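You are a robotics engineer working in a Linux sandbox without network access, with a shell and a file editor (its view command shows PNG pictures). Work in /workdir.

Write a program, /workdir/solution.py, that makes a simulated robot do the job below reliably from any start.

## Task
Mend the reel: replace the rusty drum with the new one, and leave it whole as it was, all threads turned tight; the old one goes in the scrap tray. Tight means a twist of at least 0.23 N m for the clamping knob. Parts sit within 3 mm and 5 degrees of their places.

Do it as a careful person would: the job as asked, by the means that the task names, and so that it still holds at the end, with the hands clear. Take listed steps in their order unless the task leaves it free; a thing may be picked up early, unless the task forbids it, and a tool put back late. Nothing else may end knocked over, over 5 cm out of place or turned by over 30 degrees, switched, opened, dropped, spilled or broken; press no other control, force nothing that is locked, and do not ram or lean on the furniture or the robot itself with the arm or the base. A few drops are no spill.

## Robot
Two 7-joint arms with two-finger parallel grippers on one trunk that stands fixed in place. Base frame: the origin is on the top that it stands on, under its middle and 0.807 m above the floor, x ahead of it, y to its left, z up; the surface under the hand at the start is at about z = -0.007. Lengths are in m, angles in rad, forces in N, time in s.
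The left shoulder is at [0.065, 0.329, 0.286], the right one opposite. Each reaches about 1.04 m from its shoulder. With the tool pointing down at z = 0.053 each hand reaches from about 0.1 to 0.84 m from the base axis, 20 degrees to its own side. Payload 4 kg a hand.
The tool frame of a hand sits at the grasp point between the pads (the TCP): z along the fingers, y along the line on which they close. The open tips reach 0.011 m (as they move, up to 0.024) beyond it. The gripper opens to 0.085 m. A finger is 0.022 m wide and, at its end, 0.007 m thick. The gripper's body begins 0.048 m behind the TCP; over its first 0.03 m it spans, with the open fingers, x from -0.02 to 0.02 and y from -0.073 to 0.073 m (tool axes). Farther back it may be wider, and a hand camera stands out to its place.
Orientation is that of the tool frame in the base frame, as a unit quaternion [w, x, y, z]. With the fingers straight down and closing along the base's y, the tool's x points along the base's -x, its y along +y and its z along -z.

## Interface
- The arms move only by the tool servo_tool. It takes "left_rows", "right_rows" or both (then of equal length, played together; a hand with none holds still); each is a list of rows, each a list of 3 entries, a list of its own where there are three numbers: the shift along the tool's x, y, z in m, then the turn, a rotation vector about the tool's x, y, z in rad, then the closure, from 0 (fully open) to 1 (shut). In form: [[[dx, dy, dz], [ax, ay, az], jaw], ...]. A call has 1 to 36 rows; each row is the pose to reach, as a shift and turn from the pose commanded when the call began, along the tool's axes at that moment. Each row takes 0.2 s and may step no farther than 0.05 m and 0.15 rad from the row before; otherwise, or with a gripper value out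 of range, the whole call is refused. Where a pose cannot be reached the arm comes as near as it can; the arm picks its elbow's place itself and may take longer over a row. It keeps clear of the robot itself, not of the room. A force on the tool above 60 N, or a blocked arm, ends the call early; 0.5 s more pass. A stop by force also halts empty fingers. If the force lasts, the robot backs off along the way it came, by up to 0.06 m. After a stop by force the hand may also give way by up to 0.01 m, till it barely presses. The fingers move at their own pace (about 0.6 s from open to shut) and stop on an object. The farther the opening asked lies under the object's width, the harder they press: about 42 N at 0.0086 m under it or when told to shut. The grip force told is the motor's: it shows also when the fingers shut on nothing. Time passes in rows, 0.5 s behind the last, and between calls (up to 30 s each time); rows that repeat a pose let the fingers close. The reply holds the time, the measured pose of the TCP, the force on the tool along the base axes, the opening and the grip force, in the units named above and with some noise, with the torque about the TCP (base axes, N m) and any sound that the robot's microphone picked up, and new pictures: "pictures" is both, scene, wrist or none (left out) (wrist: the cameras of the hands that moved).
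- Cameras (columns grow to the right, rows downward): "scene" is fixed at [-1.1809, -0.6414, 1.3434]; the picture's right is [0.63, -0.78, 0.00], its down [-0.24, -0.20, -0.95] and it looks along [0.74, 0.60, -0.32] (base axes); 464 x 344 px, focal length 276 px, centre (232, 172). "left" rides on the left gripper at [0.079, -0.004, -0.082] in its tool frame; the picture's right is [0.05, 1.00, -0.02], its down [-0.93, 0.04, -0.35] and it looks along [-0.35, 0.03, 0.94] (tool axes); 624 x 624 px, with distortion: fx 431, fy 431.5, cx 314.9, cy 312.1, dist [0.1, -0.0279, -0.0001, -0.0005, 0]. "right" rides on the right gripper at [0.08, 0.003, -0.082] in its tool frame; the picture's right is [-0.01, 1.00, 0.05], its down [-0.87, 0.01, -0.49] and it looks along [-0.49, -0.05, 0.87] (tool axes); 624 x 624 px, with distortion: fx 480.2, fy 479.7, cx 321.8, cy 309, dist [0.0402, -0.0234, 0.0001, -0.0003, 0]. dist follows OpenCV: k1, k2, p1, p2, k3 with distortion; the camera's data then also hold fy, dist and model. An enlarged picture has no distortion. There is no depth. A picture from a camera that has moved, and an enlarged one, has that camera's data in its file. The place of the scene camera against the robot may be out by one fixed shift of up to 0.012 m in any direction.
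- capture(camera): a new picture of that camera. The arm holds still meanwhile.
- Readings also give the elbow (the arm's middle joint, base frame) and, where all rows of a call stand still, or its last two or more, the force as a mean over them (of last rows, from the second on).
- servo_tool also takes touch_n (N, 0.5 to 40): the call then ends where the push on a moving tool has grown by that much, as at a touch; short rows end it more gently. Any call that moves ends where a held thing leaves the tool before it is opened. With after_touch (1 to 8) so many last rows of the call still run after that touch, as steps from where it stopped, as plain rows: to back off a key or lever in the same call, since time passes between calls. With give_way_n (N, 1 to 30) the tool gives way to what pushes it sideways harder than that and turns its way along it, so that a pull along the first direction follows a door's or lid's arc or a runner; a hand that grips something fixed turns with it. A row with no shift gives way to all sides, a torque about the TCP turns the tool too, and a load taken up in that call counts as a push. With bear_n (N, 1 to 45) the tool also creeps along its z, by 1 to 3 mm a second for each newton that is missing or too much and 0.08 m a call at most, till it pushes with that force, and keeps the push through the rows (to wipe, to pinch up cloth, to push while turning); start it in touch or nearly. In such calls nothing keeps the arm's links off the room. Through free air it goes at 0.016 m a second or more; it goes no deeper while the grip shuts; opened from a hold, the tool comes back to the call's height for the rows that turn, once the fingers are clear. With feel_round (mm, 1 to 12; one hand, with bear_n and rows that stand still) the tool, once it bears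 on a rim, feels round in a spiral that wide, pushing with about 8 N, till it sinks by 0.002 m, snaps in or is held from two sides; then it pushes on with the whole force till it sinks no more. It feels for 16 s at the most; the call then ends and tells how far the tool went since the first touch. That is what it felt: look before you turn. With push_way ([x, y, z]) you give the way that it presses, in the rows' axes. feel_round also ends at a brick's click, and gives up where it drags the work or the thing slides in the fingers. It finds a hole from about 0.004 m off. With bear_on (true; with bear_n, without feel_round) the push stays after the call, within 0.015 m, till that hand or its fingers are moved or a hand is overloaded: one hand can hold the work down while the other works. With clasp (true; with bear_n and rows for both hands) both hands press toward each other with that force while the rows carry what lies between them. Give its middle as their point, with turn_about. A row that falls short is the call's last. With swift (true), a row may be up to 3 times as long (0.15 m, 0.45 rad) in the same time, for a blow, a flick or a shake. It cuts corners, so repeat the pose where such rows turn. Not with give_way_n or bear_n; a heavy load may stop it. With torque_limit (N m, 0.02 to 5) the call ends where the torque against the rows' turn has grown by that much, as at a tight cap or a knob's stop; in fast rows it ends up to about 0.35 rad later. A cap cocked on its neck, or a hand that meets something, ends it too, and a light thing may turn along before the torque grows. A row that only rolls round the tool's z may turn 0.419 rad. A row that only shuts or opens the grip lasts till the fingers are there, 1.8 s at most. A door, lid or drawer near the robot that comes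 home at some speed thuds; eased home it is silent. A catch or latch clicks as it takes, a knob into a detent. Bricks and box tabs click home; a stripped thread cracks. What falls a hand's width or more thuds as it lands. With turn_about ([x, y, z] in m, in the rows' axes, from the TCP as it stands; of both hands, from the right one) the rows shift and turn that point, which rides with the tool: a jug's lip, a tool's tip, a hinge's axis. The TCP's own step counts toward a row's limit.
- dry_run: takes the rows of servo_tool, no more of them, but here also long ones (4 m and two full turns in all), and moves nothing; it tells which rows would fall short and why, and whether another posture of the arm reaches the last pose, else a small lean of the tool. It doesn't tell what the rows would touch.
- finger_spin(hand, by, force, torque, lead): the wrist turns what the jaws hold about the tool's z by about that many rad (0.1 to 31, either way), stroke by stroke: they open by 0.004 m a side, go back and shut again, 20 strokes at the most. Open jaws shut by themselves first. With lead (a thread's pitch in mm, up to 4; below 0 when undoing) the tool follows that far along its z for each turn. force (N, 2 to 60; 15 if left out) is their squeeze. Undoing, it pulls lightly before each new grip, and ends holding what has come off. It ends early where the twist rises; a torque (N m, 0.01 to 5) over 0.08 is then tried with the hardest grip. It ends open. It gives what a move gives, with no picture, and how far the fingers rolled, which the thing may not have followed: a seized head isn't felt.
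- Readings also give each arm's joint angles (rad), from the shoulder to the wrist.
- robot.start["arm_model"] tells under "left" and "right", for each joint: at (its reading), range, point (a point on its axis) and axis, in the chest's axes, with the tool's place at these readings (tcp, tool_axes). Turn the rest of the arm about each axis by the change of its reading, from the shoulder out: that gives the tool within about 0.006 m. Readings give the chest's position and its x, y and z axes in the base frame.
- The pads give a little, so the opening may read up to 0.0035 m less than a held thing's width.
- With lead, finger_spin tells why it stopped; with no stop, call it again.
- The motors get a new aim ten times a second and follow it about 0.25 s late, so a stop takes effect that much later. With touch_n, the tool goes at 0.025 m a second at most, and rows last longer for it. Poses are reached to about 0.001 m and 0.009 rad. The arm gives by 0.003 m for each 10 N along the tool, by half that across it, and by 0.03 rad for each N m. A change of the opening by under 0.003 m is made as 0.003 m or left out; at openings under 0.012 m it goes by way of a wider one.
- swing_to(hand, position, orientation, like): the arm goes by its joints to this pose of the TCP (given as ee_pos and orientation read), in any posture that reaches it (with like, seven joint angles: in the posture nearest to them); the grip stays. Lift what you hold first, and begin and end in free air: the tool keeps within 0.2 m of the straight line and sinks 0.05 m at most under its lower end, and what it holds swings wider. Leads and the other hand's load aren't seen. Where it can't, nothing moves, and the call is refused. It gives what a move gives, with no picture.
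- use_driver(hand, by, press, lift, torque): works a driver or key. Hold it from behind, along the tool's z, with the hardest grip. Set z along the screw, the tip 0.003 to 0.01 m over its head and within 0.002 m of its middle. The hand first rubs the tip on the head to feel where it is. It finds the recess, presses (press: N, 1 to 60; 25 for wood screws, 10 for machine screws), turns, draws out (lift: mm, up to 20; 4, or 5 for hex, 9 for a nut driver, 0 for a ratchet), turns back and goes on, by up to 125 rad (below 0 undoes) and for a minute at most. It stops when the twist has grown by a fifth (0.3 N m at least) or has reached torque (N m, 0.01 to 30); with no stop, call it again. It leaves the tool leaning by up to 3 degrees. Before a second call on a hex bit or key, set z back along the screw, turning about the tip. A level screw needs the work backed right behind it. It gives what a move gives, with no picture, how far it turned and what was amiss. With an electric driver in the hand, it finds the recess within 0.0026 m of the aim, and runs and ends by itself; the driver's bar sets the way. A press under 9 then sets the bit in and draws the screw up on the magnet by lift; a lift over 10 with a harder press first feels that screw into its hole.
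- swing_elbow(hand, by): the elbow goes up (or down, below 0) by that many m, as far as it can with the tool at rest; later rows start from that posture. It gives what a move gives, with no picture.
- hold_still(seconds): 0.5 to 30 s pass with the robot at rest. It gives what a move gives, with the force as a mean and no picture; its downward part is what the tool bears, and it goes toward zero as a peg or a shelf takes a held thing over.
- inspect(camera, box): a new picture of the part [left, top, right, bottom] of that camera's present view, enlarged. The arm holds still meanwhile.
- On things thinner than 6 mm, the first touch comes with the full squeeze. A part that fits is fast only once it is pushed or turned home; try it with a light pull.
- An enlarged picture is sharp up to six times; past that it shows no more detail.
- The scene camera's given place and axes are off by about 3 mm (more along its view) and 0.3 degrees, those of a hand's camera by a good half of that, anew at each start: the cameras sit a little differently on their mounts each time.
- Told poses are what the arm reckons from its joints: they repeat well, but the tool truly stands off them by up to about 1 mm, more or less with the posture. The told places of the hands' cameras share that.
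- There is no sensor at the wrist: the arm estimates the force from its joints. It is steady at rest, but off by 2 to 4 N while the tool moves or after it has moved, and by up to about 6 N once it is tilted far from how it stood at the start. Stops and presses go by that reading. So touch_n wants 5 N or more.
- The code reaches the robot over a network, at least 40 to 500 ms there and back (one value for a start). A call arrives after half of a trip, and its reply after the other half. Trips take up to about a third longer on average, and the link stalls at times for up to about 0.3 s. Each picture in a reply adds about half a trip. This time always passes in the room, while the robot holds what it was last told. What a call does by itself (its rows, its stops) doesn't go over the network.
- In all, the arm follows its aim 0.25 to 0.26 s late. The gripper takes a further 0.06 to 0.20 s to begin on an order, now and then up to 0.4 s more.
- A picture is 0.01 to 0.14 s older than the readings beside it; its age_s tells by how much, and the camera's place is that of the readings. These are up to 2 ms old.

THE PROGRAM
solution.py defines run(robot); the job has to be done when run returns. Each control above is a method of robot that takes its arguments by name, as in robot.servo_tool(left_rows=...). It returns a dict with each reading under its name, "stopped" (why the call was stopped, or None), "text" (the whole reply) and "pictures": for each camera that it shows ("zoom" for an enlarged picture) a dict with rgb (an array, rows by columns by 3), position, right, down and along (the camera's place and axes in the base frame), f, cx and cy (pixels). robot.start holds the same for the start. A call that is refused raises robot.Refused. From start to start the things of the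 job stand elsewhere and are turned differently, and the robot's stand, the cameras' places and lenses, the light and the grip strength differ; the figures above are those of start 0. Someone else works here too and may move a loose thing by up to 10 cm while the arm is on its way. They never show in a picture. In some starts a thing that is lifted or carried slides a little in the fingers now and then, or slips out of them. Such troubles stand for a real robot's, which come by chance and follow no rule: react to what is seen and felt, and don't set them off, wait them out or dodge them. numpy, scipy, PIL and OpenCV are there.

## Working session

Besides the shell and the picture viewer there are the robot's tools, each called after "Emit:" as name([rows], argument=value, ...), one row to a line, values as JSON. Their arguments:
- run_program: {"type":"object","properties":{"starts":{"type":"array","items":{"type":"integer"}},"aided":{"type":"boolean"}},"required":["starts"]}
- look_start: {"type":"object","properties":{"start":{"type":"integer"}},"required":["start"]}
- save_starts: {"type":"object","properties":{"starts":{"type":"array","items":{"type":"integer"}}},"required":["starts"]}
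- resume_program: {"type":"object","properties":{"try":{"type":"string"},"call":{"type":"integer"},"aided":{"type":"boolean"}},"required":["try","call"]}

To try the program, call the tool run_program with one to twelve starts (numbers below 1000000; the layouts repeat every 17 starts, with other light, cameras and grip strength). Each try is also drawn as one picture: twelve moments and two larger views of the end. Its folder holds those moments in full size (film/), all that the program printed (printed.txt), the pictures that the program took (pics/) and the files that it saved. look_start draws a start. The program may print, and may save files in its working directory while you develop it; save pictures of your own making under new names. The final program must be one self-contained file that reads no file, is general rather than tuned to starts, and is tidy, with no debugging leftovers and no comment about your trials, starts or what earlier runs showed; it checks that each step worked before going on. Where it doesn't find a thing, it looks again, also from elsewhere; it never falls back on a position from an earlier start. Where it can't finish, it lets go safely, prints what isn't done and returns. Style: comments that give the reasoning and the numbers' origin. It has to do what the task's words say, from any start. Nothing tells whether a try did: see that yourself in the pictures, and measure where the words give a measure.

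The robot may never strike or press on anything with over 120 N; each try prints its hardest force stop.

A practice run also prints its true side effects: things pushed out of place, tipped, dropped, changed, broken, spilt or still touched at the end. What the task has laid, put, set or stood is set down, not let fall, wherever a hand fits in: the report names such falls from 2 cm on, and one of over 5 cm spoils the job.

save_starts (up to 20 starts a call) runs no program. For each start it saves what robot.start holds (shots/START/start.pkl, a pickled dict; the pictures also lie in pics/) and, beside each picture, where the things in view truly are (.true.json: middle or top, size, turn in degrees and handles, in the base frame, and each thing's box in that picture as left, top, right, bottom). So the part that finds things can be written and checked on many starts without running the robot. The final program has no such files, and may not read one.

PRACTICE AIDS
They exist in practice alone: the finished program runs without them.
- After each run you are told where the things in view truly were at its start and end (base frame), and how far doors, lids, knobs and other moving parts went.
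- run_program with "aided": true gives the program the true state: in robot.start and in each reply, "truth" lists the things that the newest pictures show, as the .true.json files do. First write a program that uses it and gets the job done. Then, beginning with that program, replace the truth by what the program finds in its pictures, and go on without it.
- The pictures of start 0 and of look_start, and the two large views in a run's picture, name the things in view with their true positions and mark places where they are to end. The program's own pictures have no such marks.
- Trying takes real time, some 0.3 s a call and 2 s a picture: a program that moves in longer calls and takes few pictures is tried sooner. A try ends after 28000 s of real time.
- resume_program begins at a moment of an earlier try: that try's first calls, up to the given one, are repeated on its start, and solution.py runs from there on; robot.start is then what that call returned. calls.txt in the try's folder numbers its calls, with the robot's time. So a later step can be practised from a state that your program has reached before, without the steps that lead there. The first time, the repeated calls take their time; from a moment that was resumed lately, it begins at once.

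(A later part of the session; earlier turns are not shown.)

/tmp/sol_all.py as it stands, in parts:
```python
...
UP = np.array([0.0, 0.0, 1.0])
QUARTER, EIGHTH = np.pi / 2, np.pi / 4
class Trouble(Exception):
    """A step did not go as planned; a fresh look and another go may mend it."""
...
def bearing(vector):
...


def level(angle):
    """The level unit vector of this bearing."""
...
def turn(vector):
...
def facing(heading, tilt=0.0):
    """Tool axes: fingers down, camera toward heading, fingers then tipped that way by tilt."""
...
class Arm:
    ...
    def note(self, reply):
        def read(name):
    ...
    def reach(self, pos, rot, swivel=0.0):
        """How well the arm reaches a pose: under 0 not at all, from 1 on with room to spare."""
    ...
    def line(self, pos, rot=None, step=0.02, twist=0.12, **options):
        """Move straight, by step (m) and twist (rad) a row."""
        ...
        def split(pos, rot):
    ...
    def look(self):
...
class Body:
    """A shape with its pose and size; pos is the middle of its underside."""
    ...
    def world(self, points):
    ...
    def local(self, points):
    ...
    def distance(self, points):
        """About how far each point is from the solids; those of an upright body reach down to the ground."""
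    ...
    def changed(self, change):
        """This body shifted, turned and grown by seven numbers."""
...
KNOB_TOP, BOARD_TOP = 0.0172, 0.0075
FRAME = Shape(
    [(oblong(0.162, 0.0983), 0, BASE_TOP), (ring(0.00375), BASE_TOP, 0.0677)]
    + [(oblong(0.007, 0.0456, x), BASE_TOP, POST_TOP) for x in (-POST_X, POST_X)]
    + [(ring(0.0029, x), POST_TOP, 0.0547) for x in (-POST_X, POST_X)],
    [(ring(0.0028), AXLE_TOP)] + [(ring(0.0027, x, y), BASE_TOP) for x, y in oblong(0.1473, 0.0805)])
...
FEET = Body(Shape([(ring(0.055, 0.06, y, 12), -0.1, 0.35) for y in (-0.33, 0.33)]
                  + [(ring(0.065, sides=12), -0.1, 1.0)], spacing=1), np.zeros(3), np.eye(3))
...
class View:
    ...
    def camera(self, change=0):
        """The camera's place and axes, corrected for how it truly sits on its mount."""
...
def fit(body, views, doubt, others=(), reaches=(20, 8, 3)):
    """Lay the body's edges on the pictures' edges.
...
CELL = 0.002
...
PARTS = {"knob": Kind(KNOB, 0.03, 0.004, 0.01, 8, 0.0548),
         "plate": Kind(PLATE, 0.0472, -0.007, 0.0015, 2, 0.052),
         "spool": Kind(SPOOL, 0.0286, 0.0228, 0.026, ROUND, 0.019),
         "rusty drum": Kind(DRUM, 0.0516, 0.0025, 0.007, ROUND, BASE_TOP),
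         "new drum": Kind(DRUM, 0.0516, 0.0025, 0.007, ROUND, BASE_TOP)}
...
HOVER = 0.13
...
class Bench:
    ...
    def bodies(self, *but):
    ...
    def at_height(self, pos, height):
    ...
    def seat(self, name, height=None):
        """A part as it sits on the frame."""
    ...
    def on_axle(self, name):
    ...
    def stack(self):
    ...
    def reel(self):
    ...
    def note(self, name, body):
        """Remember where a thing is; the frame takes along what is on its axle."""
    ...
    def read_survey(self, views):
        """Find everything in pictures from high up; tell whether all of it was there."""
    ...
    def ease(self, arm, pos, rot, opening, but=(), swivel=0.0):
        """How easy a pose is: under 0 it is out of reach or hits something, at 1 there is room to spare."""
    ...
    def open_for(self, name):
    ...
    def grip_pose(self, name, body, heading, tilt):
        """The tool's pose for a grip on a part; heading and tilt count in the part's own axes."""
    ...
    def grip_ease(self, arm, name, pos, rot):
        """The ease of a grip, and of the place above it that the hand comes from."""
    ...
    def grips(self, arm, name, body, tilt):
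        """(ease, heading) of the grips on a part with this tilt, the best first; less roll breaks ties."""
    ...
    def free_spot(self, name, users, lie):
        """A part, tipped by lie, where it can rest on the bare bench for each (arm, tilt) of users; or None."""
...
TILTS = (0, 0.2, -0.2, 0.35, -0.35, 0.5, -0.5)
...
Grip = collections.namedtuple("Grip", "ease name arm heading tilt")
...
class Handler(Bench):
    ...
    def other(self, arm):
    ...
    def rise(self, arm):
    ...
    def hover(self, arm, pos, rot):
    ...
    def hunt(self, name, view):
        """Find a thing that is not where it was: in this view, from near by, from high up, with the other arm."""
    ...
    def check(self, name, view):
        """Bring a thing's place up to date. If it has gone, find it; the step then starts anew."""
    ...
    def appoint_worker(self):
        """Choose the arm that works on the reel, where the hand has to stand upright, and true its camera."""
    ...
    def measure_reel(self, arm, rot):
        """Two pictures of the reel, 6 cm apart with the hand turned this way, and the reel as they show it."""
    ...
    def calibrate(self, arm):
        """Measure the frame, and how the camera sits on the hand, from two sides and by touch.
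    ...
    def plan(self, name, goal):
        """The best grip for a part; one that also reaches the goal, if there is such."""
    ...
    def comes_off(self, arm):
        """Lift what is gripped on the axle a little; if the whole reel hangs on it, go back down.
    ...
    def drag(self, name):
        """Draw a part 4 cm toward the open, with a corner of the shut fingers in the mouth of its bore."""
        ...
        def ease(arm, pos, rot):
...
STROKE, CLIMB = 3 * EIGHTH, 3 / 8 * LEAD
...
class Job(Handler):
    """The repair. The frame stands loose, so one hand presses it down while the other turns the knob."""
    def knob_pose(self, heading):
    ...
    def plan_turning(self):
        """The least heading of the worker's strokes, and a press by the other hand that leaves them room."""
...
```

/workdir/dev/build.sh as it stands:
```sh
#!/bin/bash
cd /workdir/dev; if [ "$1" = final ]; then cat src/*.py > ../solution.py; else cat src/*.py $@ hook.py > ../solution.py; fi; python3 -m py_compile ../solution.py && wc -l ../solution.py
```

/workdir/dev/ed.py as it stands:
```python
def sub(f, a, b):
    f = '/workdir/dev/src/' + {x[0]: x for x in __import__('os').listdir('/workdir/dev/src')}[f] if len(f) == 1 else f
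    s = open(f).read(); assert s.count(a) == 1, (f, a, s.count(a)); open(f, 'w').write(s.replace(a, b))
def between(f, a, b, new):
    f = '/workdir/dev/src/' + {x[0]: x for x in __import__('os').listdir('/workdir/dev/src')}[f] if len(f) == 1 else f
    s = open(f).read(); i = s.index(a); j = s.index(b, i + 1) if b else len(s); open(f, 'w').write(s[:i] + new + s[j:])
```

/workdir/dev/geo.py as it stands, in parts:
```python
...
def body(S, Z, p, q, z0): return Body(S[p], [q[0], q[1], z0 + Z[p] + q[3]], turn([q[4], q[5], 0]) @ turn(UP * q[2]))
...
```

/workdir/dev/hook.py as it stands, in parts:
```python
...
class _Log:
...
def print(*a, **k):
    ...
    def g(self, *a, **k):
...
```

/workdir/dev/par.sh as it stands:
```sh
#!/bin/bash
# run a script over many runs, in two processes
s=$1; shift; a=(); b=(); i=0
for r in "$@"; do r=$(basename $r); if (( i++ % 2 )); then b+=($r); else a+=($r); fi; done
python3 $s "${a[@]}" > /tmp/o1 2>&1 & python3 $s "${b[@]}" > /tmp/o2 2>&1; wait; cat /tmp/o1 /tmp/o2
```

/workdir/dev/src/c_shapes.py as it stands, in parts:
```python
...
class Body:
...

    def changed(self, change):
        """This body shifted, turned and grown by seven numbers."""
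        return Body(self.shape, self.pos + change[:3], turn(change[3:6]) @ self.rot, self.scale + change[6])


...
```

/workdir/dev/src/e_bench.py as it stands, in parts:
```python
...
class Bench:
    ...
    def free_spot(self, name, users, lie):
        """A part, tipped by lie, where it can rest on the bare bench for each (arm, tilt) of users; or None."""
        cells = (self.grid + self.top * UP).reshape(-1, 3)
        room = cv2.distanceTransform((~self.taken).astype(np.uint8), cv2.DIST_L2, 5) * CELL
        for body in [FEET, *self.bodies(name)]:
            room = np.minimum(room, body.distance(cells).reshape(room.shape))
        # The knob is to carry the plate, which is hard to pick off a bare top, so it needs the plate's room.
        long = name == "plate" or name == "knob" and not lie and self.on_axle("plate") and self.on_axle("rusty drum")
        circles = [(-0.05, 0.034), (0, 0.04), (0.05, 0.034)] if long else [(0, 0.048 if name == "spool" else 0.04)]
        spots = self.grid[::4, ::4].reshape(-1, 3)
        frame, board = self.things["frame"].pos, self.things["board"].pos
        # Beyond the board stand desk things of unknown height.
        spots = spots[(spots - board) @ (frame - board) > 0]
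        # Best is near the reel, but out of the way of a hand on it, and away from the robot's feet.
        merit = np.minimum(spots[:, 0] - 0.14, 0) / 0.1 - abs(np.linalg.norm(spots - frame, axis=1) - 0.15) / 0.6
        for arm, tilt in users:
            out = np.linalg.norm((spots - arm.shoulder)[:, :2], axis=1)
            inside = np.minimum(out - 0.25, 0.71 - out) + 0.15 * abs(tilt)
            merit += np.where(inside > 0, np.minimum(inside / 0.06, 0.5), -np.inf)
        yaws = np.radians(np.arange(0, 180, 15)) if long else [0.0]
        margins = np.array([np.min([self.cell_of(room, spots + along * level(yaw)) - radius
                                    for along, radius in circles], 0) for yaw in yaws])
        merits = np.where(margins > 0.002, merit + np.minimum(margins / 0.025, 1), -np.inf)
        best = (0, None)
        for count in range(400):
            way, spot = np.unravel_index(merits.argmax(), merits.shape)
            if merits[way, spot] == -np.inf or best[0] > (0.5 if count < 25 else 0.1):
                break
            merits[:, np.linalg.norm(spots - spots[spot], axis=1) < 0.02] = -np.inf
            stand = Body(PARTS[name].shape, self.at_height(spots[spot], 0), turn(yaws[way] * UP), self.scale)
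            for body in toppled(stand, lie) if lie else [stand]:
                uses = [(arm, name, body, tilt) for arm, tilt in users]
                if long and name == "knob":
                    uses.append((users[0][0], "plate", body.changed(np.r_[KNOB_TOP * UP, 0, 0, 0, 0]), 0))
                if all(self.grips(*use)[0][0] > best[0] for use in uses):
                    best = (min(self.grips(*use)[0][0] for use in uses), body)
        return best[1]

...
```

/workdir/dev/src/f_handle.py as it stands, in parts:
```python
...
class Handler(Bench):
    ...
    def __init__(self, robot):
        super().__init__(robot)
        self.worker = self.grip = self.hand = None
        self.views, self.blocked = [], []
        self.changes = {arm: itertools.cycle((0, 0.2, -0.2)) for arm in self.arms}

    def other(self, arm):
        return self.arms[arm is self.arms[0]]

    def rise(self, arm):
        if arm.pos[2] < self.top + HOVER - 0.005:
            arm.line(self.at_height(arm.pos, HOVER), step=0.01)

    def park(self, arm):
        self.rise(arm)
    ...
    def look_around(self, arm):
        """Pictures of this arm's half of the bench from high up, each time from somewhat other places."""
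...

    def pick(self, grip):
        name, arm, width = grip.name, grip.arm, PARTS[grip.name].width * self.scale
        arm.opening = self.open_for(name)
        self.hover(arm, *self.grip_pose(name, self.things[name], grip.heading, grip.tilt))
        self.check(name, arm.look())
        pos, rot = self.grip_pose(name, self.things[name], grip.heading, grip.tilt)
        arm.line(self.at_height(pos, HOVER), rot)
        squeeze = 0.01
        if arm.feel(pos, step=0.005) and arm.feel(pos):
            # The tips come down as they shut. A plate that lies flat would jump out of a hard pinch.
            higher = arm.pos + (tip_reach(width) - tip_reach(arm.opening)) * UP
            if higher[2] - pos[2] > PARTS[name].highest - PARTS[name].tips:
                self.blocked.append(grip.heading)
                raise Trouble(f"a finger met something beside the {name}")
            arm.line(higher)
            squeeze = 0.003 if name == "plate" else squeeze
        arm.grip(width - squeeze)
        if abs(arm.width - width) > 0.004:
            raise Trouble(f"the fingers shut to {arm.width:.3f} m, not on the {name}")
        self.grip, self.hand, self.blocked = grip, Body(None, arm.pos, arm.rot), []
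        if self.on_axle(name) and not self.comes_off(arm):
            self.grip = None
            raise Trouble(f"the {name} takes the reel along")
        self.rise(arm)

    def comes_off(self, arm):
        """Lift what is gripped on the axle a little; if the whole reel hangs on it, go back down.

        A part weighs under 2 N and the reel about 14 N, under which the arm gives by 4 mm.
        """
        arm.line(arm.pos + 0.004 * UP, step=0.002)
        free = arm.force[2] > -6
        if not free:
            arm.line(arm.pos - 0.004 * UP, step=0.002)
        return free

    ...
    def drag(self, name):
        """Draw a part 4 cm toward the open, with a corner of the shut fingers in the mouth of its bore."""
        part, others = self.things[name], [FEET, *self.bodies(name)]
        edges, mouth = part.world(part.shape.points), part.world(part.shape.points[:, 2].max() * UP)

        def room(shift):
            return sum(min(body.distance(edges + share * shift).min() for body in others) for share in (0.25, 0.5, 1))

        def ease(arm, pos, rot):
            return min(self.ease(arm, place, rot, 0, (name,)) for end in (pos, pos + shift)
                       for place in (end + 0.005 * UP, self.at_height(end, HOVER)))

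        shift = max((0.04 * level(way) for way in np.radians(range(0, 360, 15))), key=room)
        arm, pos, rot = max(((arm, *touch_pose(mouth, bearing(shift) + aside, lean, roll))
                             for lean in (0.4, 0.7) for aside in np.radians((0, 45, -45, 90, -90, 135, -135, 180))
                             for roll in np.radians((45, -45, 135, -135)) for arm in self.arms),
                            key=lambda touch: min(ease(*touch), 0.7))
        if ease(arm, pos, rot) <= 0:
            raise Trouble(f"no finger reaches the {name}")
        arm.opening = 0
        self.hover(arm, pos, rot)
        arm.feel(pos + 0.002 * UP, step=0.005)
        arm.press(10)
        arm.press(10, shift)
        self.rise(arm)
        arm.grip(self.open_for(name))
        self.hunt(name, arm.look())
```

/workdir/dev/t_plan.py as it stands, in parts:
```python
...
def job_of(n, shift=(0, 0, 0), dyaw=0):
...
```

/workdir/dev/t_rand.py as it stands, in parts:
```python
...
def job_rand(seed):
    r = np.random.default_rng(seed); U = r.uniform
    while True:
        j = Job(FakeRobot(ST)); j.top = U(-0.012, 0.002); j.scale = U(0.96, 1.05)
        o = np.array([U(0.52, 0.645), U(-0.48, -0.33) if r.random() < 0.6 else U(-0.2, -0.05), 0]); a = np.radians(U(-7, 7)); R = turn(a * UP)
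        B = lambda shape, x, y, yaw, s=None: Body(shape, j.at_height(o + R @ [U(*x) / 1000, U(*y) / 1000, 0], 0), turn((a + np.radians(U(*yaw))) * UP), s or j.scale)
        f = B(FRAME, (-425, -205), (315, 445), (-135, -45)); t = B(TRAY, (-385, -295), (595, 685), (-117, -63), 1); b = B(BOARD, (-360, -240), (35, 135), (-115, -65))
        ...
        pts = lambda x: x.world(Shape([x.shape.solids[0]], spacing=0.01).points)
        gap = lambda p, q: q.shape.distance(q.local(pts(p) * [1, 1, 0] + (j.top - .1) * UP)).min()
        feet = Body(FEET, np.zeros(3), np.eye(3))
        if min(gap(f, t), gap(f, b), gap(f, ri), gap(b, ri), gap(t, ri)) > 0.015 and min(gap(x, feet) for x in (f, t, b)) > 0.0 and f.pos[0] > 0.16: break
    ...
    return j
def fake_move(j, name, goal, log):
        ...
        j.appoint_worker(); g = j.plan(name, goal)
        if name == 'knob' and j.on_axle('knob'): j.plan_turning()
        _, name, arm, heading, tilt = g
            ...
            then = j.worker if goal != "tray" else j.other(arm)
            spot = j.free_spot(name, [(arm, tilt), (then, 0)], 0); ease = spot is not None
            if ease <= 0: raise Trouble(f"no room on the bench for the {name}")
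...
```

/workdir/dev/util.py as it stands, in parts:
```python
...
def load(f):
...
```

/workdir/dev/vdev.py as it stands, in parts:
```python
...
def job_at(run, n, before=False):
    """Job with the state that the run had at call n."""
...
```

```bash
cd /workdir/dev; cat > /tmp/e.py <<'E'
exec(open('/workdir/dev/ed.py').read())
between('e', '        """A part, tipped by lie, where', '        # The knob is to carry', '''        """A part, tipped by lie, where it can rest on the bench or the board for each (arm, tilt) of users; or None."""
        frame, board = self.things["frame"].pos, self.things["board"]
        cells = (self.grid + self.top * UP).reshape(-1, 3)
        gaps = [abs(board.distance(cells - UP))] + [body.distance(cells) for body in (FEET, *self.bodies(name, "board"))]
        room = np.minimum(cv2.distanceTransform((~self.taken).astype(np.uint8), cv2.DIST_L2, 5) * CELL,
                          np.min(gaps, 0).reshape(self.taken.shape))
''')
between('e', '        frame, board = self.things["frame"].pos, self.things["board"].pos\n', '        # Best is near the reel', '''        if lie or any(tilt not in TILTS for _, tilt in users):
            # Beyond the board stand desk things of unknown height, which a steeply leaning hand might meet.
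            spots = spots[(spots - board.pos) @ (frame - board.pos) > 0]
''')
sub('e', '''            stand = Body(PARTS[name].shape, self.at_height(spots[spot], 0), turn(yaws[way] * UP), self.scale)
''', '''            place = self.at_height(spots[spot], BOARD_TOP * (board.distance(spots[[spot]] - UP)[0] < 0))
            stand = Body(PARTS[name].shape, place, turn(yaws[way] * UP), self.scale)
''')
sub('e', 'if lie or any(tilt not in TILTS for _, tilt in users):', 'if any(abs(tilt) > 0.6 for _, tilt in users):')
between('f', '        """Draw a part 4 cm toward', '        def ease(arm, pos, rot):', '''        """Draw a part into the open, with a corner of the shut fingers in the mouth of its bore."""
        part, others = self.things[name], [FEET, *self.bodies(name)]
        edges, mouth = part.world(part.shape.points), part.world(part.shape.points[:, 2].max() * UP)

        def merit(shift):
            """The room on the way, and 3 cm more if a hand can grip the part at its end."""
            room = sum(min(body.distance(edges + share * shift).min() for body in others) for share in (0.25, 0.5, 1))
            moved = part.changed(np.r_[shift, 0, 0, 0, 0])
            return min(room, 0.04) + 0.03 * any(self.grips(arm, name, moved, 0)[0][0] > 0.4 for arm in self.arms)

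''')
sub('f', "shift = max((0.04 * level(way) for way in np.radians(range(0, 360, 15))), key=room)", "shift = max((far * level(way) for far in (0.04, 0.07) for way in np.radians(range(0, 360, 15))), key=merit)")
E
python3 /tmp/e.py
cat > t_real.py <<'E'
from t_rand import *
if __name__ == '__main__':
  for run in sys.argv[1:]:
    S, _ = pickle.load(open(f'/workdir/runs/{run}/states.pkl', 'rb'))
    n = [s['n'] for s in S if s['worker']][0]
    j = job_at(run, n); j.plan_turning = lambda: None; log = []; t0 = time.time(); f = j.things['frame']; o = ''
    try:
        for s in [("knob", "bench"), ("plate", "knob"), ("spool", "bench"), ("rusty drum", "tray"), ("new drum", "frame"), ("spool", "frame"), ("plate", "frame"), ("knob", "frame")]:
            fake_move(j, *s, log)
            if s[1] == 'bench': o += f' {s[0]} {np.round(1000 * (j.things[s[0]].pos - j.top * UP))}'
    except Trouble as e: o += f' FAIL {s} {e}'
    print(run, int(run.split('start')[1]) % 17, np.round(f.pos[:2] * 1000), j.worker.hand, o, *log, f'{time.time() - t0:.0f}s', flush=True)
E
./par.sh t_real.py ../runs/03[018]_* | sort -k2 -n
```

```text
030_start51 0 [186.  56.] right  knob [324. 116.   0.] spool [340. -36.   0.] new drum>frame:r-0.35 3s
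030_start52 1 [217. -54.] right  knob [364. -84.   0.] spool [308.  76.   0.] 2s
031_start70 2 [199. -31.] right  knob [340.  20.   0.] spool [ 308. -132.    0.] 2s
031_start71 3 [393. 246.] right  knob [260. 316.   0.] spool [260. 180.   0.] rusty drum>tray:l-0.2 3s
031_start72 4 [202.  10.] right  knob [332.  84.   0.] spool [348. -76.   0.] new drum>frame:r-0.35 2s
030_start56 5 [318. -40.] right  knob [172. -68.   0.] spool [364.  92.   0.] new drum>frame:r-0.2 spool>frame:r-0.2 3s
031_start73 5 [319. -40.] right  knob [172. -68.   0.] spool [356. 276.   0.] new drum>frame:r-0.2 3s
038_start90 5 [317. -41.] right  knob [172. -68.   0.] spool [356. 100.   0.] new drum>frame:r-0.2 3s
030_start57 6 [263. -73.] right  knob [180.  52.   0.] spool [356.  44.   0.] new drum>frame:r-0.35 2s
031_start74 6 [263. -73.] right  knob [188.  60.   0.] spool [348.  44.   0.] new drum>frame:r-0.35 2s
038_start91 6 [264. -71.] right  knob [204.  68.   0.] spool [356.  44.   0.] new drum>frame:r-0.35 2s
030_start58 7 [273. 270.] right  knob [388. 172.   0.] spool [244. 116.   0.] rusty drum>tray:l-0.35 2s
031_start75 7 [273. 270.] right  knob [388. 172.   0.] spool [220. 116.   0.] rusty drum>tray:l-0.35 2s
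038_start92 7 [273. 270.] right  knob [388. 172.   0.] spool [252. 116.   0.] rusty drum>tray:l-0.35 2s
030_start59 8 [179. -31.] right  knob [324. -68.   0.] spool [292.  68.   0.] new drum>frame:r-0.35 2s
031_start76 8 [179. -29.] right  knob [324. -68.   0.] spool [292.  68.   0.] new drum>frame:r-0.35 2s
038_start93 8 [179. -29.] right  knob [324.   4.   0.] spool [ 356. -116.    0.] new drum>frame:r-0.35 2s
031_start77 9 [249. -44.] right  knob [348.  68.   0.] spool [236. 316.   0.] rusty drum>tray:r-0.2 new drum>frame:r-0.35 3s
038_start94 9 [248. -44.] right  knob [348.  68.   0.] spool [236. 316.   0.] rusty drum>tray:r-0.2 new drum>frame:r-0.35 3s
030_start61 10 [309. 296.] right  knob [284.  44.   8.] spool [ 308. -172.    0.] rusty drum>tray:r0.5 2s
031_start78 10 [310. 293.] right  knob [284.  44.   8.] spool [ 292. -172.    0.] rusty drum>tray:r0.5 3s
038_start95 10 [308. 295.] right  knob [284.  44.   8.] spool [ 308. -172.    0.] rusty drum>tray:r0.5 2s
031_start79 11 [225. -21.] right  knob [ 292. -164.    0.] spool [356.  52.   0.] new drum>frame:r-0.5 2s
030_start63 12 [250. -54.] right  knob [356.  52.   0.] spool [164.  76.   0.] new drum>frame:r-0.2 2s
031_start80 12 [250. -54.] right  knob [348.  60.   0.] spool [172.  84.   0.] new drum>frame:r-0.2 2s
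030_start64 13 [287. 272.] right  knob [340. 132.   0.] spool [188. 148.   0.] rusty drum>tray:l-0.2 3s
031_start81 13 [287. 271.] right  knob [340. 132.   0.] spool [188. 148.   0.] rusty drum>tray:l-0.2 2s
030_start65 14 [232. 354.] right  knob [372. 268.   0.] spool [404. 124.   0.] knob>bench:r0.2 plate>knob:r0.2 spool>bench:r0.2 rusty drum>tray:l-0.5 new drum>frame:r0.35 spool>frame:r0.2 plate>frame:r0.2 knob>frame:r0.2 4s
```

```bash
cd /workdir/dev; python3 - <<'E'
exec(open('/workdir/dev/ed.py').read())
sub('/workdir/dev/t_rand.py', "q.shape.distance(q.local(pts(p) * [1, 1, 0] + (j.top - .1) * UP)).min()", "q.distance(pts(p) * [1, 1, 0] + (j.top - .1) * UP).min()")
sub('/workdir/dev/t_rand.py', "feet = Body(FEET, np.zeros(3), np.eye(3))", "feet = FEET")
sub('/workdir/dev/t_rand.py', "spot = j.free_spot(name, [(arm, tilt), (then, 0)], 0);", "spot = j.free_spot(name, [(arm, tilt), (then, 0)], 0) or j.free_spot(name, [(arm, tilt), (j.other(then), 0)], 0);")
sub('/workdir/dev/t_rand.py', "if name == 'knob' and j.on_axle('knob'): j.plan_turning()", "if name == 'knob' and j.on_axle('knob') and not os.environ.get('NOTURN'): j.plan_turning()")
E
NOTURN=1 ./par.sh t_rand.py $(seq 0 199) > /tmp/rand.txt; grep -c ok /tmp/rand.txt; grep FAIL /tmp/rand.txt | cut -c1-200
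cat > /tmp/w.py <<'E'
exec(open('/workdir/dev/mapv.py').read())
import time
j = job_at('038_start91', 999)
class Stop(Exception): pass
def hv(arm, pos, rot): raise Stop
for n in (275, 290, 300, 999):
  j = job_at('038_start91', n)
  for k in range(4):
    try: print('grip', j.plan('plate', 'frame')[0]); break
    except Cramped: pass
    j.hover = hv; t0 = time.time()
    try: j.drag('plate')
    except Stop as e:
        fr = e.__traceback__.tb_next.tb_frame.f_locals; print(n, j.things['plate'].pos, fr['shift'], fr['merit'](fr['shift']), f'{time.time() - t0:.1f}'); j.things['plate'].pos += fr['shift']
E
python3 /tmp/w.py
```

```text
194
50 FAIL ('knob', 'bench') no hand has room over the reel [164. 208.] -97 None 0s
132 FAIL ('knob', 'bench') no hand has room over the reel [295. 354.] -46 None 0s
164 FAIL ('knob', 'bench') no hand has room over the reel [241. 365.] -105 None 0s
27 FAIL ('knob', 'bench') no hand has room over the reel [175. 238.] -122 None 0s
131 FAIL ('knob', 'bench') no hand has room over the reel [177. 235.] -67 None 0s
155 FAIL ('knob', 'bench') no hand has room over the reel [164. 243.] -100 None 0s
275 [ 0.2207  0.0183 -0.0017] [0.0495 0.0495 0.    ] 0.03838884294717167 0.8
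grip 3.6690377426911316
290 [ 0.2481  0.0439 -0.004 ] [0.0346 0.02   0.    ] 0.04588489784688497 0.8
grip 3.6780517494559666
300 [ 0.2088  0.0344 -0.0044] [-0.0606 -0.035   0.    ] 0.04904679553130532 0.8
grip 3.6720257541332364
999 [ 0.1738  0.0152 -0.0038] [-0.0346 -0.02    0.    ] 0.0428286345982436 0.8
grip 3.474852867454516
```

```bash
cd /workdir/dev; cat > t_rand2.py <<'E'
from t_rand import *
if __name__ == '__main__':
  for seed in map(int, sys.argv[1:]):
    j = job_rand(seed); t0 = time.time(); f = j.things['frame']
    try:
        j.appoint_worker(); j.plan_turning(); o = 'ok'
    except Trouble as e: o = f'FAIL {e}'
    print(seed, o, np.round(f.pos[:2] * 1000), round(np.degrees(f.yaw)), j.worker and j.worker.hand, f'{time.time() - t0:.0f}s', flush=True)
E
./par.sh t_rand2.py $(seq 0 149) > /tmp/rand2.txt; grep -c ok /tmp/rand2.txt; grep FAIL /tmp/rand2.txt
```

```text
Still running in the background as job /tmp/bash_jobs.1000/3db9317d65ef (pid 11589).
```

```bash
cat /tmp/bash_jobs.1000/3db9317d65ef/stdout; grep -c left /tmp/rand2.txt; grep left /tmp/rand2.txt | head -30
```

```text
145
50 FAIL no hand has room over the reel [164. 208.] -97 None 0s
132 FAIL no hand has room over the reel [295. 354.] -46 None 0s
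27 FAIL no hand has room over the reel [175. 238.] -122 None 0s
49 FAIL the hands have no room to hold the frame and turn the knob [189. 286.] -126 right 0s
131 FAIL no hand has room over the reel [177. 235.] -67 None 0s
15
14 ok [346. 301.] -92 left 22s
20 ok [344. 300.] -98 left 18s
38 ok [413. 344.] -102 left 16s
42 ok [ 200. -127.] -76 left 17s
52 ok [ 183. -104.] -71 left 19s
60 ok [309. 371.] -99 left 15s
86 ok [ 360. -109.] -95 left 21s
100 ok [428. 288.] -75 left 14s
118 ok [387. 256.] -92 left 22s
13 ok [284. 388.] -132 left 9s
75 ok [355. 364.] -53 left 14s
85 ok [ 183. -102.] -75 left 20s
109 ok [422. 344.] -138 left 20s
111 ok [377. 378.] -118 left 19s
147 ok [174. -88.] -62 left 29s
```

```bash
cd /workdir/dev; grep -l "calibrated left" ../runs/0*/dbg.txt | tr '\n' ' '; cat > /tmp/e.py <<'E'
exec(open('/workdir/dev/ed.py').read())
between('f', '    def appoint_worker(self):', '    def measure_reel(', '''    def fitness(self, arm):
        """The ease of this arm's work on the reel, where the hand has to stand upright."""
        axle = self.things["frame"].pos
        rot = facing(bearing(axle - arm.shoulder))
        return min([arm.reach(self.at_height(axle, height), rot) for height in (0.025, HOVER)]
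                   + [self.grips(arm, "plate", self.seat("plate"), 0)[0][0]])

    def appoint_worker(self):
        """Choose the arm that works on the reel, and true its camera."""
        if self.worker and self.fitness(self.worker) > 0:
            return
        drum = self.things["new drum"].pos
        arm = max(self.arms, key=lambda arm: self.fitness(arm) - 0.3 * np.linalg.norm(drum - arm.shoulder))
        if arm is not self.worker:
            self.calibrate(arm)
            self.worker = arm

''')
E
python3 /tmp/e.py; cat > /tmp/w.py <<'E'
import sys; sys.path.insert(0, '/workdir/dev')
from t_rand import *
rows = []
for seed in range(600):
    j = job_rand(seed); f = j.things['frame']; fit_ = [j.fitness(a) for a in j.arms]
    if max(fit_) < 0.6:
        sw = [max(min(j.grip_ease(a, 'knob', *j.knob_pose(h)) for h in np.linspace(l, l + STROKE, 7)) for l in np.arange(8) * EIGHTH) for a in j.arms]
        rows.append((max(fit_), seed, np.round(f.pos[:2] * 1000), round(np.degrees(f.yaw)), np.round(fit_, 2), np.round(sw, 2)))
for r in sorted(rows, key=lambda r: r[0]): print(*r[1:])
import t_plan
for n in range(17):
    j = t_plan.job_of(n); print(n, np.round(j.things['frame'].pos[:2] * 1000), np.round([j.fitness(a) for a in j.arms], 2), end='; ')
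E
python3 /tmp/w.py
```

```text
../runs/036_start73/dbg.txt ../runs/037_start73/dbg.txt ../runs/037_start80/dbg.txt 353 [234. 419.] -120 [-2.03 -2.25] [-1.14 -1.95]
456 [222. 399.] -105 [-2.84 -1.32] [-1.87 -1.04]
155 [164. 243.] -100 [-4.42 -1.15] [-3.21 -1.29]
50 [164. 208.] -97 [-3.38 -1.09] [-2.24 -0.79]
479 [161. 215.] -110 [-3.75 -1.01] [-2.69 -1.4 ]
463 [169. 377.] -89 [-4.92 -0.98] [-3.56 -1.93]
252 [265. 378.] -88 [-1.5  -0.94] [-0.68 -0.67]
237 [168. 310.] -114 [-5.34 -0.82] [-4.02 -1.95]
549 [167. 315.] -81 [-5.3  -0.64] [-3.88 -2.1 ]
13 [284. 388.] -132 [-0.62 -1.6 ] [ 0.11 -1.31]
540 [245. 375.] -52 [-2.29 -0.6 ] [-1.43 -0.31]
259 [168. 213.] -82 [-3.44 -0.6 ] [-2.37 -0.8 ]
274 [249. 371.] -117 [-2.15 -0.53] [-1.22 -0.24]
486 [181. 323.] -123 [-4.95 -0.49] [-3.67 -1.46]
27 [175. 238.] -122 [-3.86 -0.4 ] [-2.71 -0.55]
132 [295. 354.] -46 [-0.51 -0.39] [ 0.15 -0.11]
572 [255. 364.] -82 [-1.94 -0.35] [-1.07 -0.05]
206 [173. 197.] -79 [-2.92 -0.33] [-1.92 -0.04]
439 [168. 259.] -128 [-4.6  -0.28] [-3.35 -1.01]
164 [241. 365.] -105 [-2.45 -0.25] [-1.46 -0.25]
131 [177. 235.] -67 [-3.85 -0.2 ] [-2.82 -0.37]
267 [286. 349.] -49 [-0.83 -0.11] [-0.06 -0.11]
449 [169. 162.] -116 [-1.83 -0.1 ] [-0.86  0.01]
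372 [304. 366.] -111 [-0.06 -0.96] [ 0.57 -0.66]
49 [189. 286.] -126 [-4.43 -0.04] [-3.24 -0.11]
347 [189. 254.] -133 [-3.76  0.01] [-2.53  0.01]
444 [182. 229.] -105 [-3.46  0.04] [-2.39 -0.12]
425 [287. 345.] -82 [-0.84  0.05] [-0.14  0.05]
70 [184. 230.] -65 [-3.49  0.05] [-2.42  0.05]
167 [302. 337.] -51 [-0.23  0.09] [0.44 0.09]
354 [310. 334.] -55 [0.07 0.11] [0.7  0.12]
310 [ 161. -117.] -39 [ 0.12 -0.49] [0.01 0.13]
504 [313. 344.] -61 [ 0.15 -0.23] [ 0.69 -0.23]
60 [309. 371.] -99 [ 0.16 -1.2 ] [ 0.74 -0.91]
499 [374.  11.] -89 [0.21 0.24] [0.21 0.24]
153 [389. -15.] -101 [0.29 0.26] [0.29 0.27]
205 [168. 140.] -111 [-1.15  0.3 ] [-0.34  0.3 ]
286 [191. 283.] -123 [-4.29  0.37] [-3.23  0.37]
61 [185. 216.] -73 [-3.14  0.37] [-2.23  0.19]
574 [452. 255.] -81 [0.42 0.29] [0.43 0.3 ]
495 [221. 353.] -70 [-3.37  0.45] [-2.3   0.45]
590 [206. 241.] -59 [-2.99  0.48] [-1.99  1.  ]
493 [195. 250.] -80 [-3.61  0.5 ] [-2.63  0.5 ]
77 [185. 193.] -119 [-2.42  0.52] [-1.45  0.52]
217 [240. 345.] -84 [-2.64  0.54] [-1.65  0.55]
433 [239. 345.] -104 [-2.71  0.57] [-1.76  0.57]
0 [186.  57.] [1.   0.99]; 1 [217. -54.] [0.98 1.  ]; 2 [199. -31.] [0.99 0.99]; 3 [393. 246.] [0.32 0.99]; 4 [202.   9.] [1.   0.99]; 5 [318. -41.] [1.   0.97]; 6 [264. -72.] [1.   0.98]; 7 [272. 270.] [-1.1   0.99]; 8 [179. -30.] [0.99 0.99]; 9 [248. -44.] [1.   0.98]; 10 [308. 295.] [0.06 1.  ]; 11 [225. -21.] [0.99 0.99]; 12 [250. -54.] [1.   0.98]; 13 [287. 272.] [-0.56  0.99]; 14 [230. 354.] [-3.03  0.34]; 15 [201. -37.] [1.   0.99]; 16 [253. 221.] [-1.06  0.99]; 
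```

```bash
cd /workdir/dev; cat > /tmp/e.py <<'E'
exec(open('/workdir/dev/ed.py').read())
sub('f', '''            return
        drum = self.things["new drum"].pos
''', '''            return
        if not self.worker and max(map(self.fitness, self.arms)) < 0.1:
            self.shift_reel()
        drum = self.things["new drum"].pos
''')
sub('f', '''    def pick(self, grip):
        name, arm, width =''', '''    def take(self, grip):
        """Look at a part from above, come down and shut the fingers on it."""
        name, arm, width =''')
between('f', '        self.grip, self.hand, self.blocked = grip,', '    def comes_off', '''        self.blocked = []

    def pick(self, grip):
        self.take(grip)
        self.grip, self.hand = grip, Body(None, grip.arm.pos, grip.arm.rot)
        if self.on_axle(grip.name) and not self.comes_off(grip.arm):
            self.grip = None
            raise Trouble(f"the {grip.name} takes the reel along")
        self.rise(grip.arm)

''')
sub('f', '''        self.hunt(name, arm.look())
''', '''        self.hunt(name, arm.look())

    def shift_reel(self):
        """Where no upright hand has room over the reel, a tilted one slides it 4 cm away by its knob."""
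        frame, others = self.things["frame"], [FEET, *self.bodies("frame", *self.stack())]

        def merit(shift):
            self.note("frame", frame.shifted(shift))
            room = min(body.distance(frame.world(FRAME.points) + shift).min() for body in others)
            fitness = max(map(self.fitness, self.arms))
            self.note("frame", frame)
            return min(fitness, room / 0.01)

        def rated(arm, heading, tilt):
            pos, rot = self.grip_pose("knob", self.things["knob"], heading, tilt)
            ease = min(self.grip_ease(arm, "knob", place, rot) for place in (pos, pos + shift))
            return Grip(ease * (1 - abs(tilt)), "knob", arm, heading, tilt)

        shift = max((0.04 * level(way) for way in np.radians(range(0, 360, 15))), key=merit)
        # Only a close look tells how the knob's flats stand, so the grip is chosen twice.
        for looked in (False, True):
            grip = max(itertools.starmap(rated, itertools.product(self.arms, np.arange(8) * EIGHTH, TILTS)),
                       key=lambda grip: grip.ease)
            if grip.ease <= 0:
                raise Trouble("no hand reaches the reel")
            arm = grip.arm
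            if not looked:
                self.hover(arm, *self.grip_pose("knob", self.things["knob"], grip.heading, grip.tilt))
                self.check("knob", arm.look())
        self.take(grip)
        # The arm gives by 3 mm under 10 N, and so takes up most of the reel's weight without lifting it.
        arm.line(arm.pos + 0.003 * UP)
        arm.line(arm.pos + shift, step=0.004)
        self.note("frame", self.things["frame"].shifted(shift))
        arm.grip(self.open_for("knob"))
        self.rise(arm)
''')
sub('c', '''    def changed(self, change):''', '''    def shifted(self, shift):
        return Body(self.shape, self.pos + shift, self.rot, self.scale)

    def turned(self, spin):
        return Body(self.shape, self.pos, turn(spin) @ self.rot, self.scale)

    def changed(self, change):''')
E
python3 /tmp/e.py; grep -n "changed(np" src/*.py | cut -c1-160
```

```text
src/c_shapes.py:113:        body = knob.changed(np.r_[0, 0, 0, angle * level(knob.yaw + flat * EIGHTH), 0])
src/d_view.py:106:            return body.changed(np.zeros(7))
src/e_bench.py:161:        found = best_match(fit(body.changed(np.r_[0, 0, 0, yaw * UP, 0]), views, shift + [0, 0, spin], others)
src/e_bench.py:291:                    uses.append((users[0][0], "plate", body.changed(np.r_[KNOB_TOP * UP, 0, 0, 0, 0]), 0))
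src/f_handle.py:128:        reel = best_match(fit(self.reel().changed(np.r_[rise * UP, 0, 0, 0, 0]), views, REEL_DOUBT, (), (30, 16, 8, 3))
src/f_handle.py:154:        self.set_frame(reel.changed(np.r_[rots[1] @ shift, 0, 0, 0, 0]))
src/f_handle.py:169:        self.set_frame(reel.changed(np.r_[error * UP, 0, 0, 0, 0]))
src/f_handle.py:259:            moved = self.hand.changed(np.r_[-slide * UP, swing * self.hand.rot[:, 1], 0])
src/f_handle.py:295:            return body.changed(np.r_[0, 0, 0, (spin - heading) * body.rot[:, 2], 0])
src/f_handle.py:402:            moved = part.changed(np.r_[shift, 0, 0, 0, 0])
```

```bash
cd /workdir/dev; cat > /tmp/e.py <<'E'
exec(open('/workdir/dev/ed.py').read())
sub('c', 'knob.changed(np.r_[0, 0, 0, angle * level(knob.yaw + flat * EIGHTH), 0])', 'knob.turned(angle * level(knob.yaw + flat * EIGHTH))')
sub('e', '''fit(body.changed(np.r_[0, 0, 0, yaw * UP, 0]), views, shift + [0, 0, spin], others)
                           for yaw in yaws)''', 'fit(body.turned(yaw * UP), views, shift + [0, 0, spin], others) for yaw in yaws)')
sub('e', 'body.changed(np.r_[KNOB_TOP * UP, 0, 0, 0, 0])', 'body.shifted(KNOB_TOP * UP)')
sub('f', 'self.reel().changed(np.r_[rise * UP, 0, 0, 0, 0])', 'self.reel().shifted(rise * UP)')
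sub('f', 'reel.changed(np.r_[rots[1] @ shift, 0, 0, 0, 0])', 'reel.shifted(rots[1] @ shift)')
sub('f', 'reel.changed(np.r_[error * UP, 0, 0, 0, 0])', 'reel.shifted(error * UP)')
sub('f', 'self.hand.changed(np.r_[-slide * UP, swing * self.hand.rot[:, 1], 0])', 'self.hand.shifted(-slide * UP).turned(swing * self.hand.rot[:, 1])')
sub('f', 'body.changed(np.r_[0, 0, 0, (spin - heading) * body.rot[:, 2], 0])', 'body.turned((spin - heading) * body.rot[:, 2])')
sub('f', '''            moved = part.changed(np.r_[shift, 0, 0, 0, 0])
            return min(room, 0.04) + 0.03 * any(self.grips(arm, name, moved, 0)[0][0] > 0.4 for arm in self.arms)
''', '''            free = any(self.grips(arm, name, part.shifted(shift), 0)[0][0] > 0.4 for arm in self.arms)
            return min(room, 0.04) + 0.03 * free
''')
between('f', '    def take(self, grip):', '        pos, rot = self.grip_pose(name, self.things[name], grip.heading, grip.tilt)\n        arm.line(', '''    def approach(self, grip):
        """Bring the open hand over a part and look at it."""
        _, name, arm, heading, tilt = grip
        arm.opening = self.open_for(name)
        self.hover(arm, *self.grip_pose(name, self.things[name], heading, tilt))
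        self.check(name, arm.look())

    def take(self, grip):
        """Come down over a part and shut the fingers on it."""
        name, arm, width = grip.name, grip.arm, PARTS[grip.name].width * self.scale
        self.approach(grip)
''')
between('f', '        def rated(arm, heading, tilt):', '        # The arm gives by 3 mm under', '''        def grips():
            for arm, heading, tilt in itertools.product(self.arms, np.arange(8) * EIGHTH, TILTS):
                pos, rot = self.grip_pose("knob", self.things["knob"], heading, tilt)
                ease = min(self.grip_ease(arm, "knob", place, rot) for place in (pos, pos + shift))
                yield Grip(ease * (1 - abs(tilt)), "knob", arm, heading, tilt)

        shift = max((0.04 * level(way) for way in np.radians(range(0, 360, 15))), key=merit)
        # Only a close look tells how the knob's flats stand, so the grip is chosen again after one.
        for step in (self.approach, self.take):
            grip = max(grips(), key=lambda grip: grip.ease)
            if grip.ease <= 0:
                raise Trouble("no hand reaches the reel")
            step(grip)
        arm = grip.arm
''')
E
python3 /tmp/e.py; cat > /tmp/w.py <<'E'
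import sys; sys.path.insert(0, '/workdir/dev')
from t_rand import *
for seed in map(int, sys.argv[1:]):
    j = job_rand(seed); f = j.things['frame']; log = []
    j.approach = lambda g: None; j.take = lambda g: log.append(f'{g.arm.hand[0]}{g.tilt} {g.ease:.2f}'); j.rise = lambda a: None
    for a in j.arms: a.line = lambda *a, **k: None; a.grip = lambda o: None
    o = ''
    for k in range(3):
        try: j.appoint_worker(); j.plan_turning(); o += 'ok'; break
        except Trouble as e: o += f'[{e}] '
    j.plan_turning = lambda: None
    try:
        if o.endswith('ok'):
            for s in [("knob", "bench"), ("plate", "knob"), ("spool", "bench"), ("rusty drum", "tray"), ("new drum", "frame"), ("spool", "frame"), ("plate", "frame"), ("knob", "frame")]: fake_move(j, *s, [])
    except Trouble as e: o += f' FAIL {s} {e}'
    print(seed, np.round(f.pos[:2] * 1000), np.round((j.things['frame'].pos - f.pos)[:2] * 1000), *log, np.round([j.fitness(a) for a in j.arms], 2), j.worker and j.worker.hand, o, flush=True)
E
./par.sh /tmp/w.py 353 456 155 50 479 463 252 237 549 13 540 259 274 486 27 132 572 206 439 164 131 267 449 372 49 347 444 425 70 167 354 310 504 60
```

```text
353 [234. 419.] [35. 20.] l-0.2 0.80 [-0.47 -3.34] left ok
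155 [164. 243.] [ 35. -20.] r-0.2 0.80 [-2.89  1.  ] right ok
479 [161. 215.] [ 39. -10.] r-0.2 0.80 [-2.41  1.  ] right ok
252 [265. 378.] [-10. -39.] r0.2 0.80 [-2.11  0.62] right ok
549 [167. 315.] [39. 10.] r-0.2 0.80 [-3.9   0.99] right ok
540 [245. 375.] [-10. -39.] r0.2 0.80 [-2.9   0.95] right ok
274 [249. 371.] [-10. -39.] r0.2 0.80 [-2.72  1.  ] right ok
27 [175. 238.] [ 39. -10.] r-0.2 0.80 [-2.43  0.99] right ok
572 [255. 364.] [-20. -35.] r0.2 0.80 [-2.84  0.99] right ok
439 [168. 259.] [ 39. -10.] r-0.2 0.80 [-3.13  0.99] right ok
131 [177. 235.] [28. 28.] r-0.2 0.80 [-3.5   0.99] right ok
449 [169. 162.] [ 39. -10.] l-0.2 0.80 [-0.61  1.  ] right ok
49 [189. 286.] [ 39. -10.] r-0.2 0.80 [-2.88  0.99] right ok
444 [182. 229.] [39. 10.] r0.2 0.80 [-2.46  1.  ] right ok
70 [184. 230.] [28. 28.] r-0.2 0.80 [-3.14  0.99] right ok
354 [310. 334.] [0. 0.] [0.07 0.11] right ok
504 [313. 344.] [0. 0.] [ 0.15 -0.23] left ok
456 [222. 399.] [-10. -39.] r0.2 0.80 [-3.66  0.24] right ok
50 [164. 208.] [ 20. -35.] r-0.2 0.80 [-1.85  1.  ] right ok
463 [169. 377.] [ 28. -28.] r-0.35 0.65 [-4.18  0.72] right ok
237 [168. 310.] [ 39. -10.] r-0.2 0.80 [-3.83  1.  ] right ok
13 [284. 388.] [39. 10.] r0.35 0.65 [ 0.95 -2.47] left ok
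259 [168. 213.] [ 20. -35.] r0.2 0.80 [-1.92  0.99] right ok
486 [181. 323.] [ 39. -10.] r-0.2 0.80 [-3.44  0.99] right ok
132 [295. 354.] [ 39. -10.] r0.2 0.80 [ 0.98 -0.54] left ok
206 [173. 197.] [ 10. -39.] r-0.2 0.80 [-1.48  0.99] right ok
164 [241. 365.] [-10. -39.] r0.2 0.80 [-2.98  1.  ] right ok
267 [286. 349.] [-35. -20.] r0.2 0.80 [-2.22  0.98] right ok
372 [304. 366.] [20. 35.] l-0.2 0.80 [ 0.98 -2.51] left ok
347 [189. 254.] [ 39. -10.] r-0.2 0.80 [-2.27  0.99] right ok
425 [287. 345.] [-35. -20.] r0.2 0.80 [-2.22  0.99] right ok
167 [302. 337.] [-35. -20.] r0.2 0.80 [-1.57  0.98] right ok
310 [ 161. -117.] [0. 0.] [ 0.12 -0.49] left ok
60 [309. 371.] [0. 0.] [ 0.16 -1.2 ] left ok
```

```bash
cd /workdir/dev; sed -i 's/max(map(self.fitness, self.arms)) < 0.1:/max(map(self.fitness, self.arms)) < 0.15:/' src/f_handle.py; cat > badplace.py <<'E'


# ---- dev only: first puts the reel into a bad place, or makes the left arm the worker
_survey = Job.survey
_T = {(230, 354): (255, 388, 1), (308, 295): (320, 375, 2), (253, 221): (165, 225, 2), (287, 272): (295, 360, 2), (393, 246): (393, 300, 1), (217, -54): (180, -120, 2), (272, 270): (150, 270, 2)}
def _bad(self):
    _survey(self); p = self.things['frame'].pos[:2] * 1000
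    k = min(_T, key=lambda k: np.linalg.norm(p - k))
    if np.linalg.norm(p - k) > 7:
        f = self.fitness; self.fitness = lambda arm: f(arm) - 0.6 * (arm.hand == 'right'); print('LEFT'); return
    self.fitness = lambda arm: -np.linalg.norm(self.things['frame'].pos[:2] - np.array(_T[k][:2]) / 1000) + 0.5
    for _ in range(_T[k][2]): self.shift_reel()
    del self.fitness; want = self.things['frame'].pos
    self.views = [view for arm in self.arms for view in self.look_around(arm)]
    print('SHIFTED', self.read_survey(self.views), p, 1000 * want, 1000 * self.things['frame'].pos, [round(self.fitness(a), 2) for a in self.arms])
Job.survey = _bad
E
./build.sh badplace.py; python3 -c "
for s in range(96,113): print(s, s%17, end='; ')"
```

```text
1767 ../solution.py
96 11; 97 12; 98 13; 99 14; 100 15; 101 16; 102 0; 103 1; 104 2; 105 3; 106 4; 107 5; 108 6; 109 7; 110 8; 111 9; 112 10; 
```

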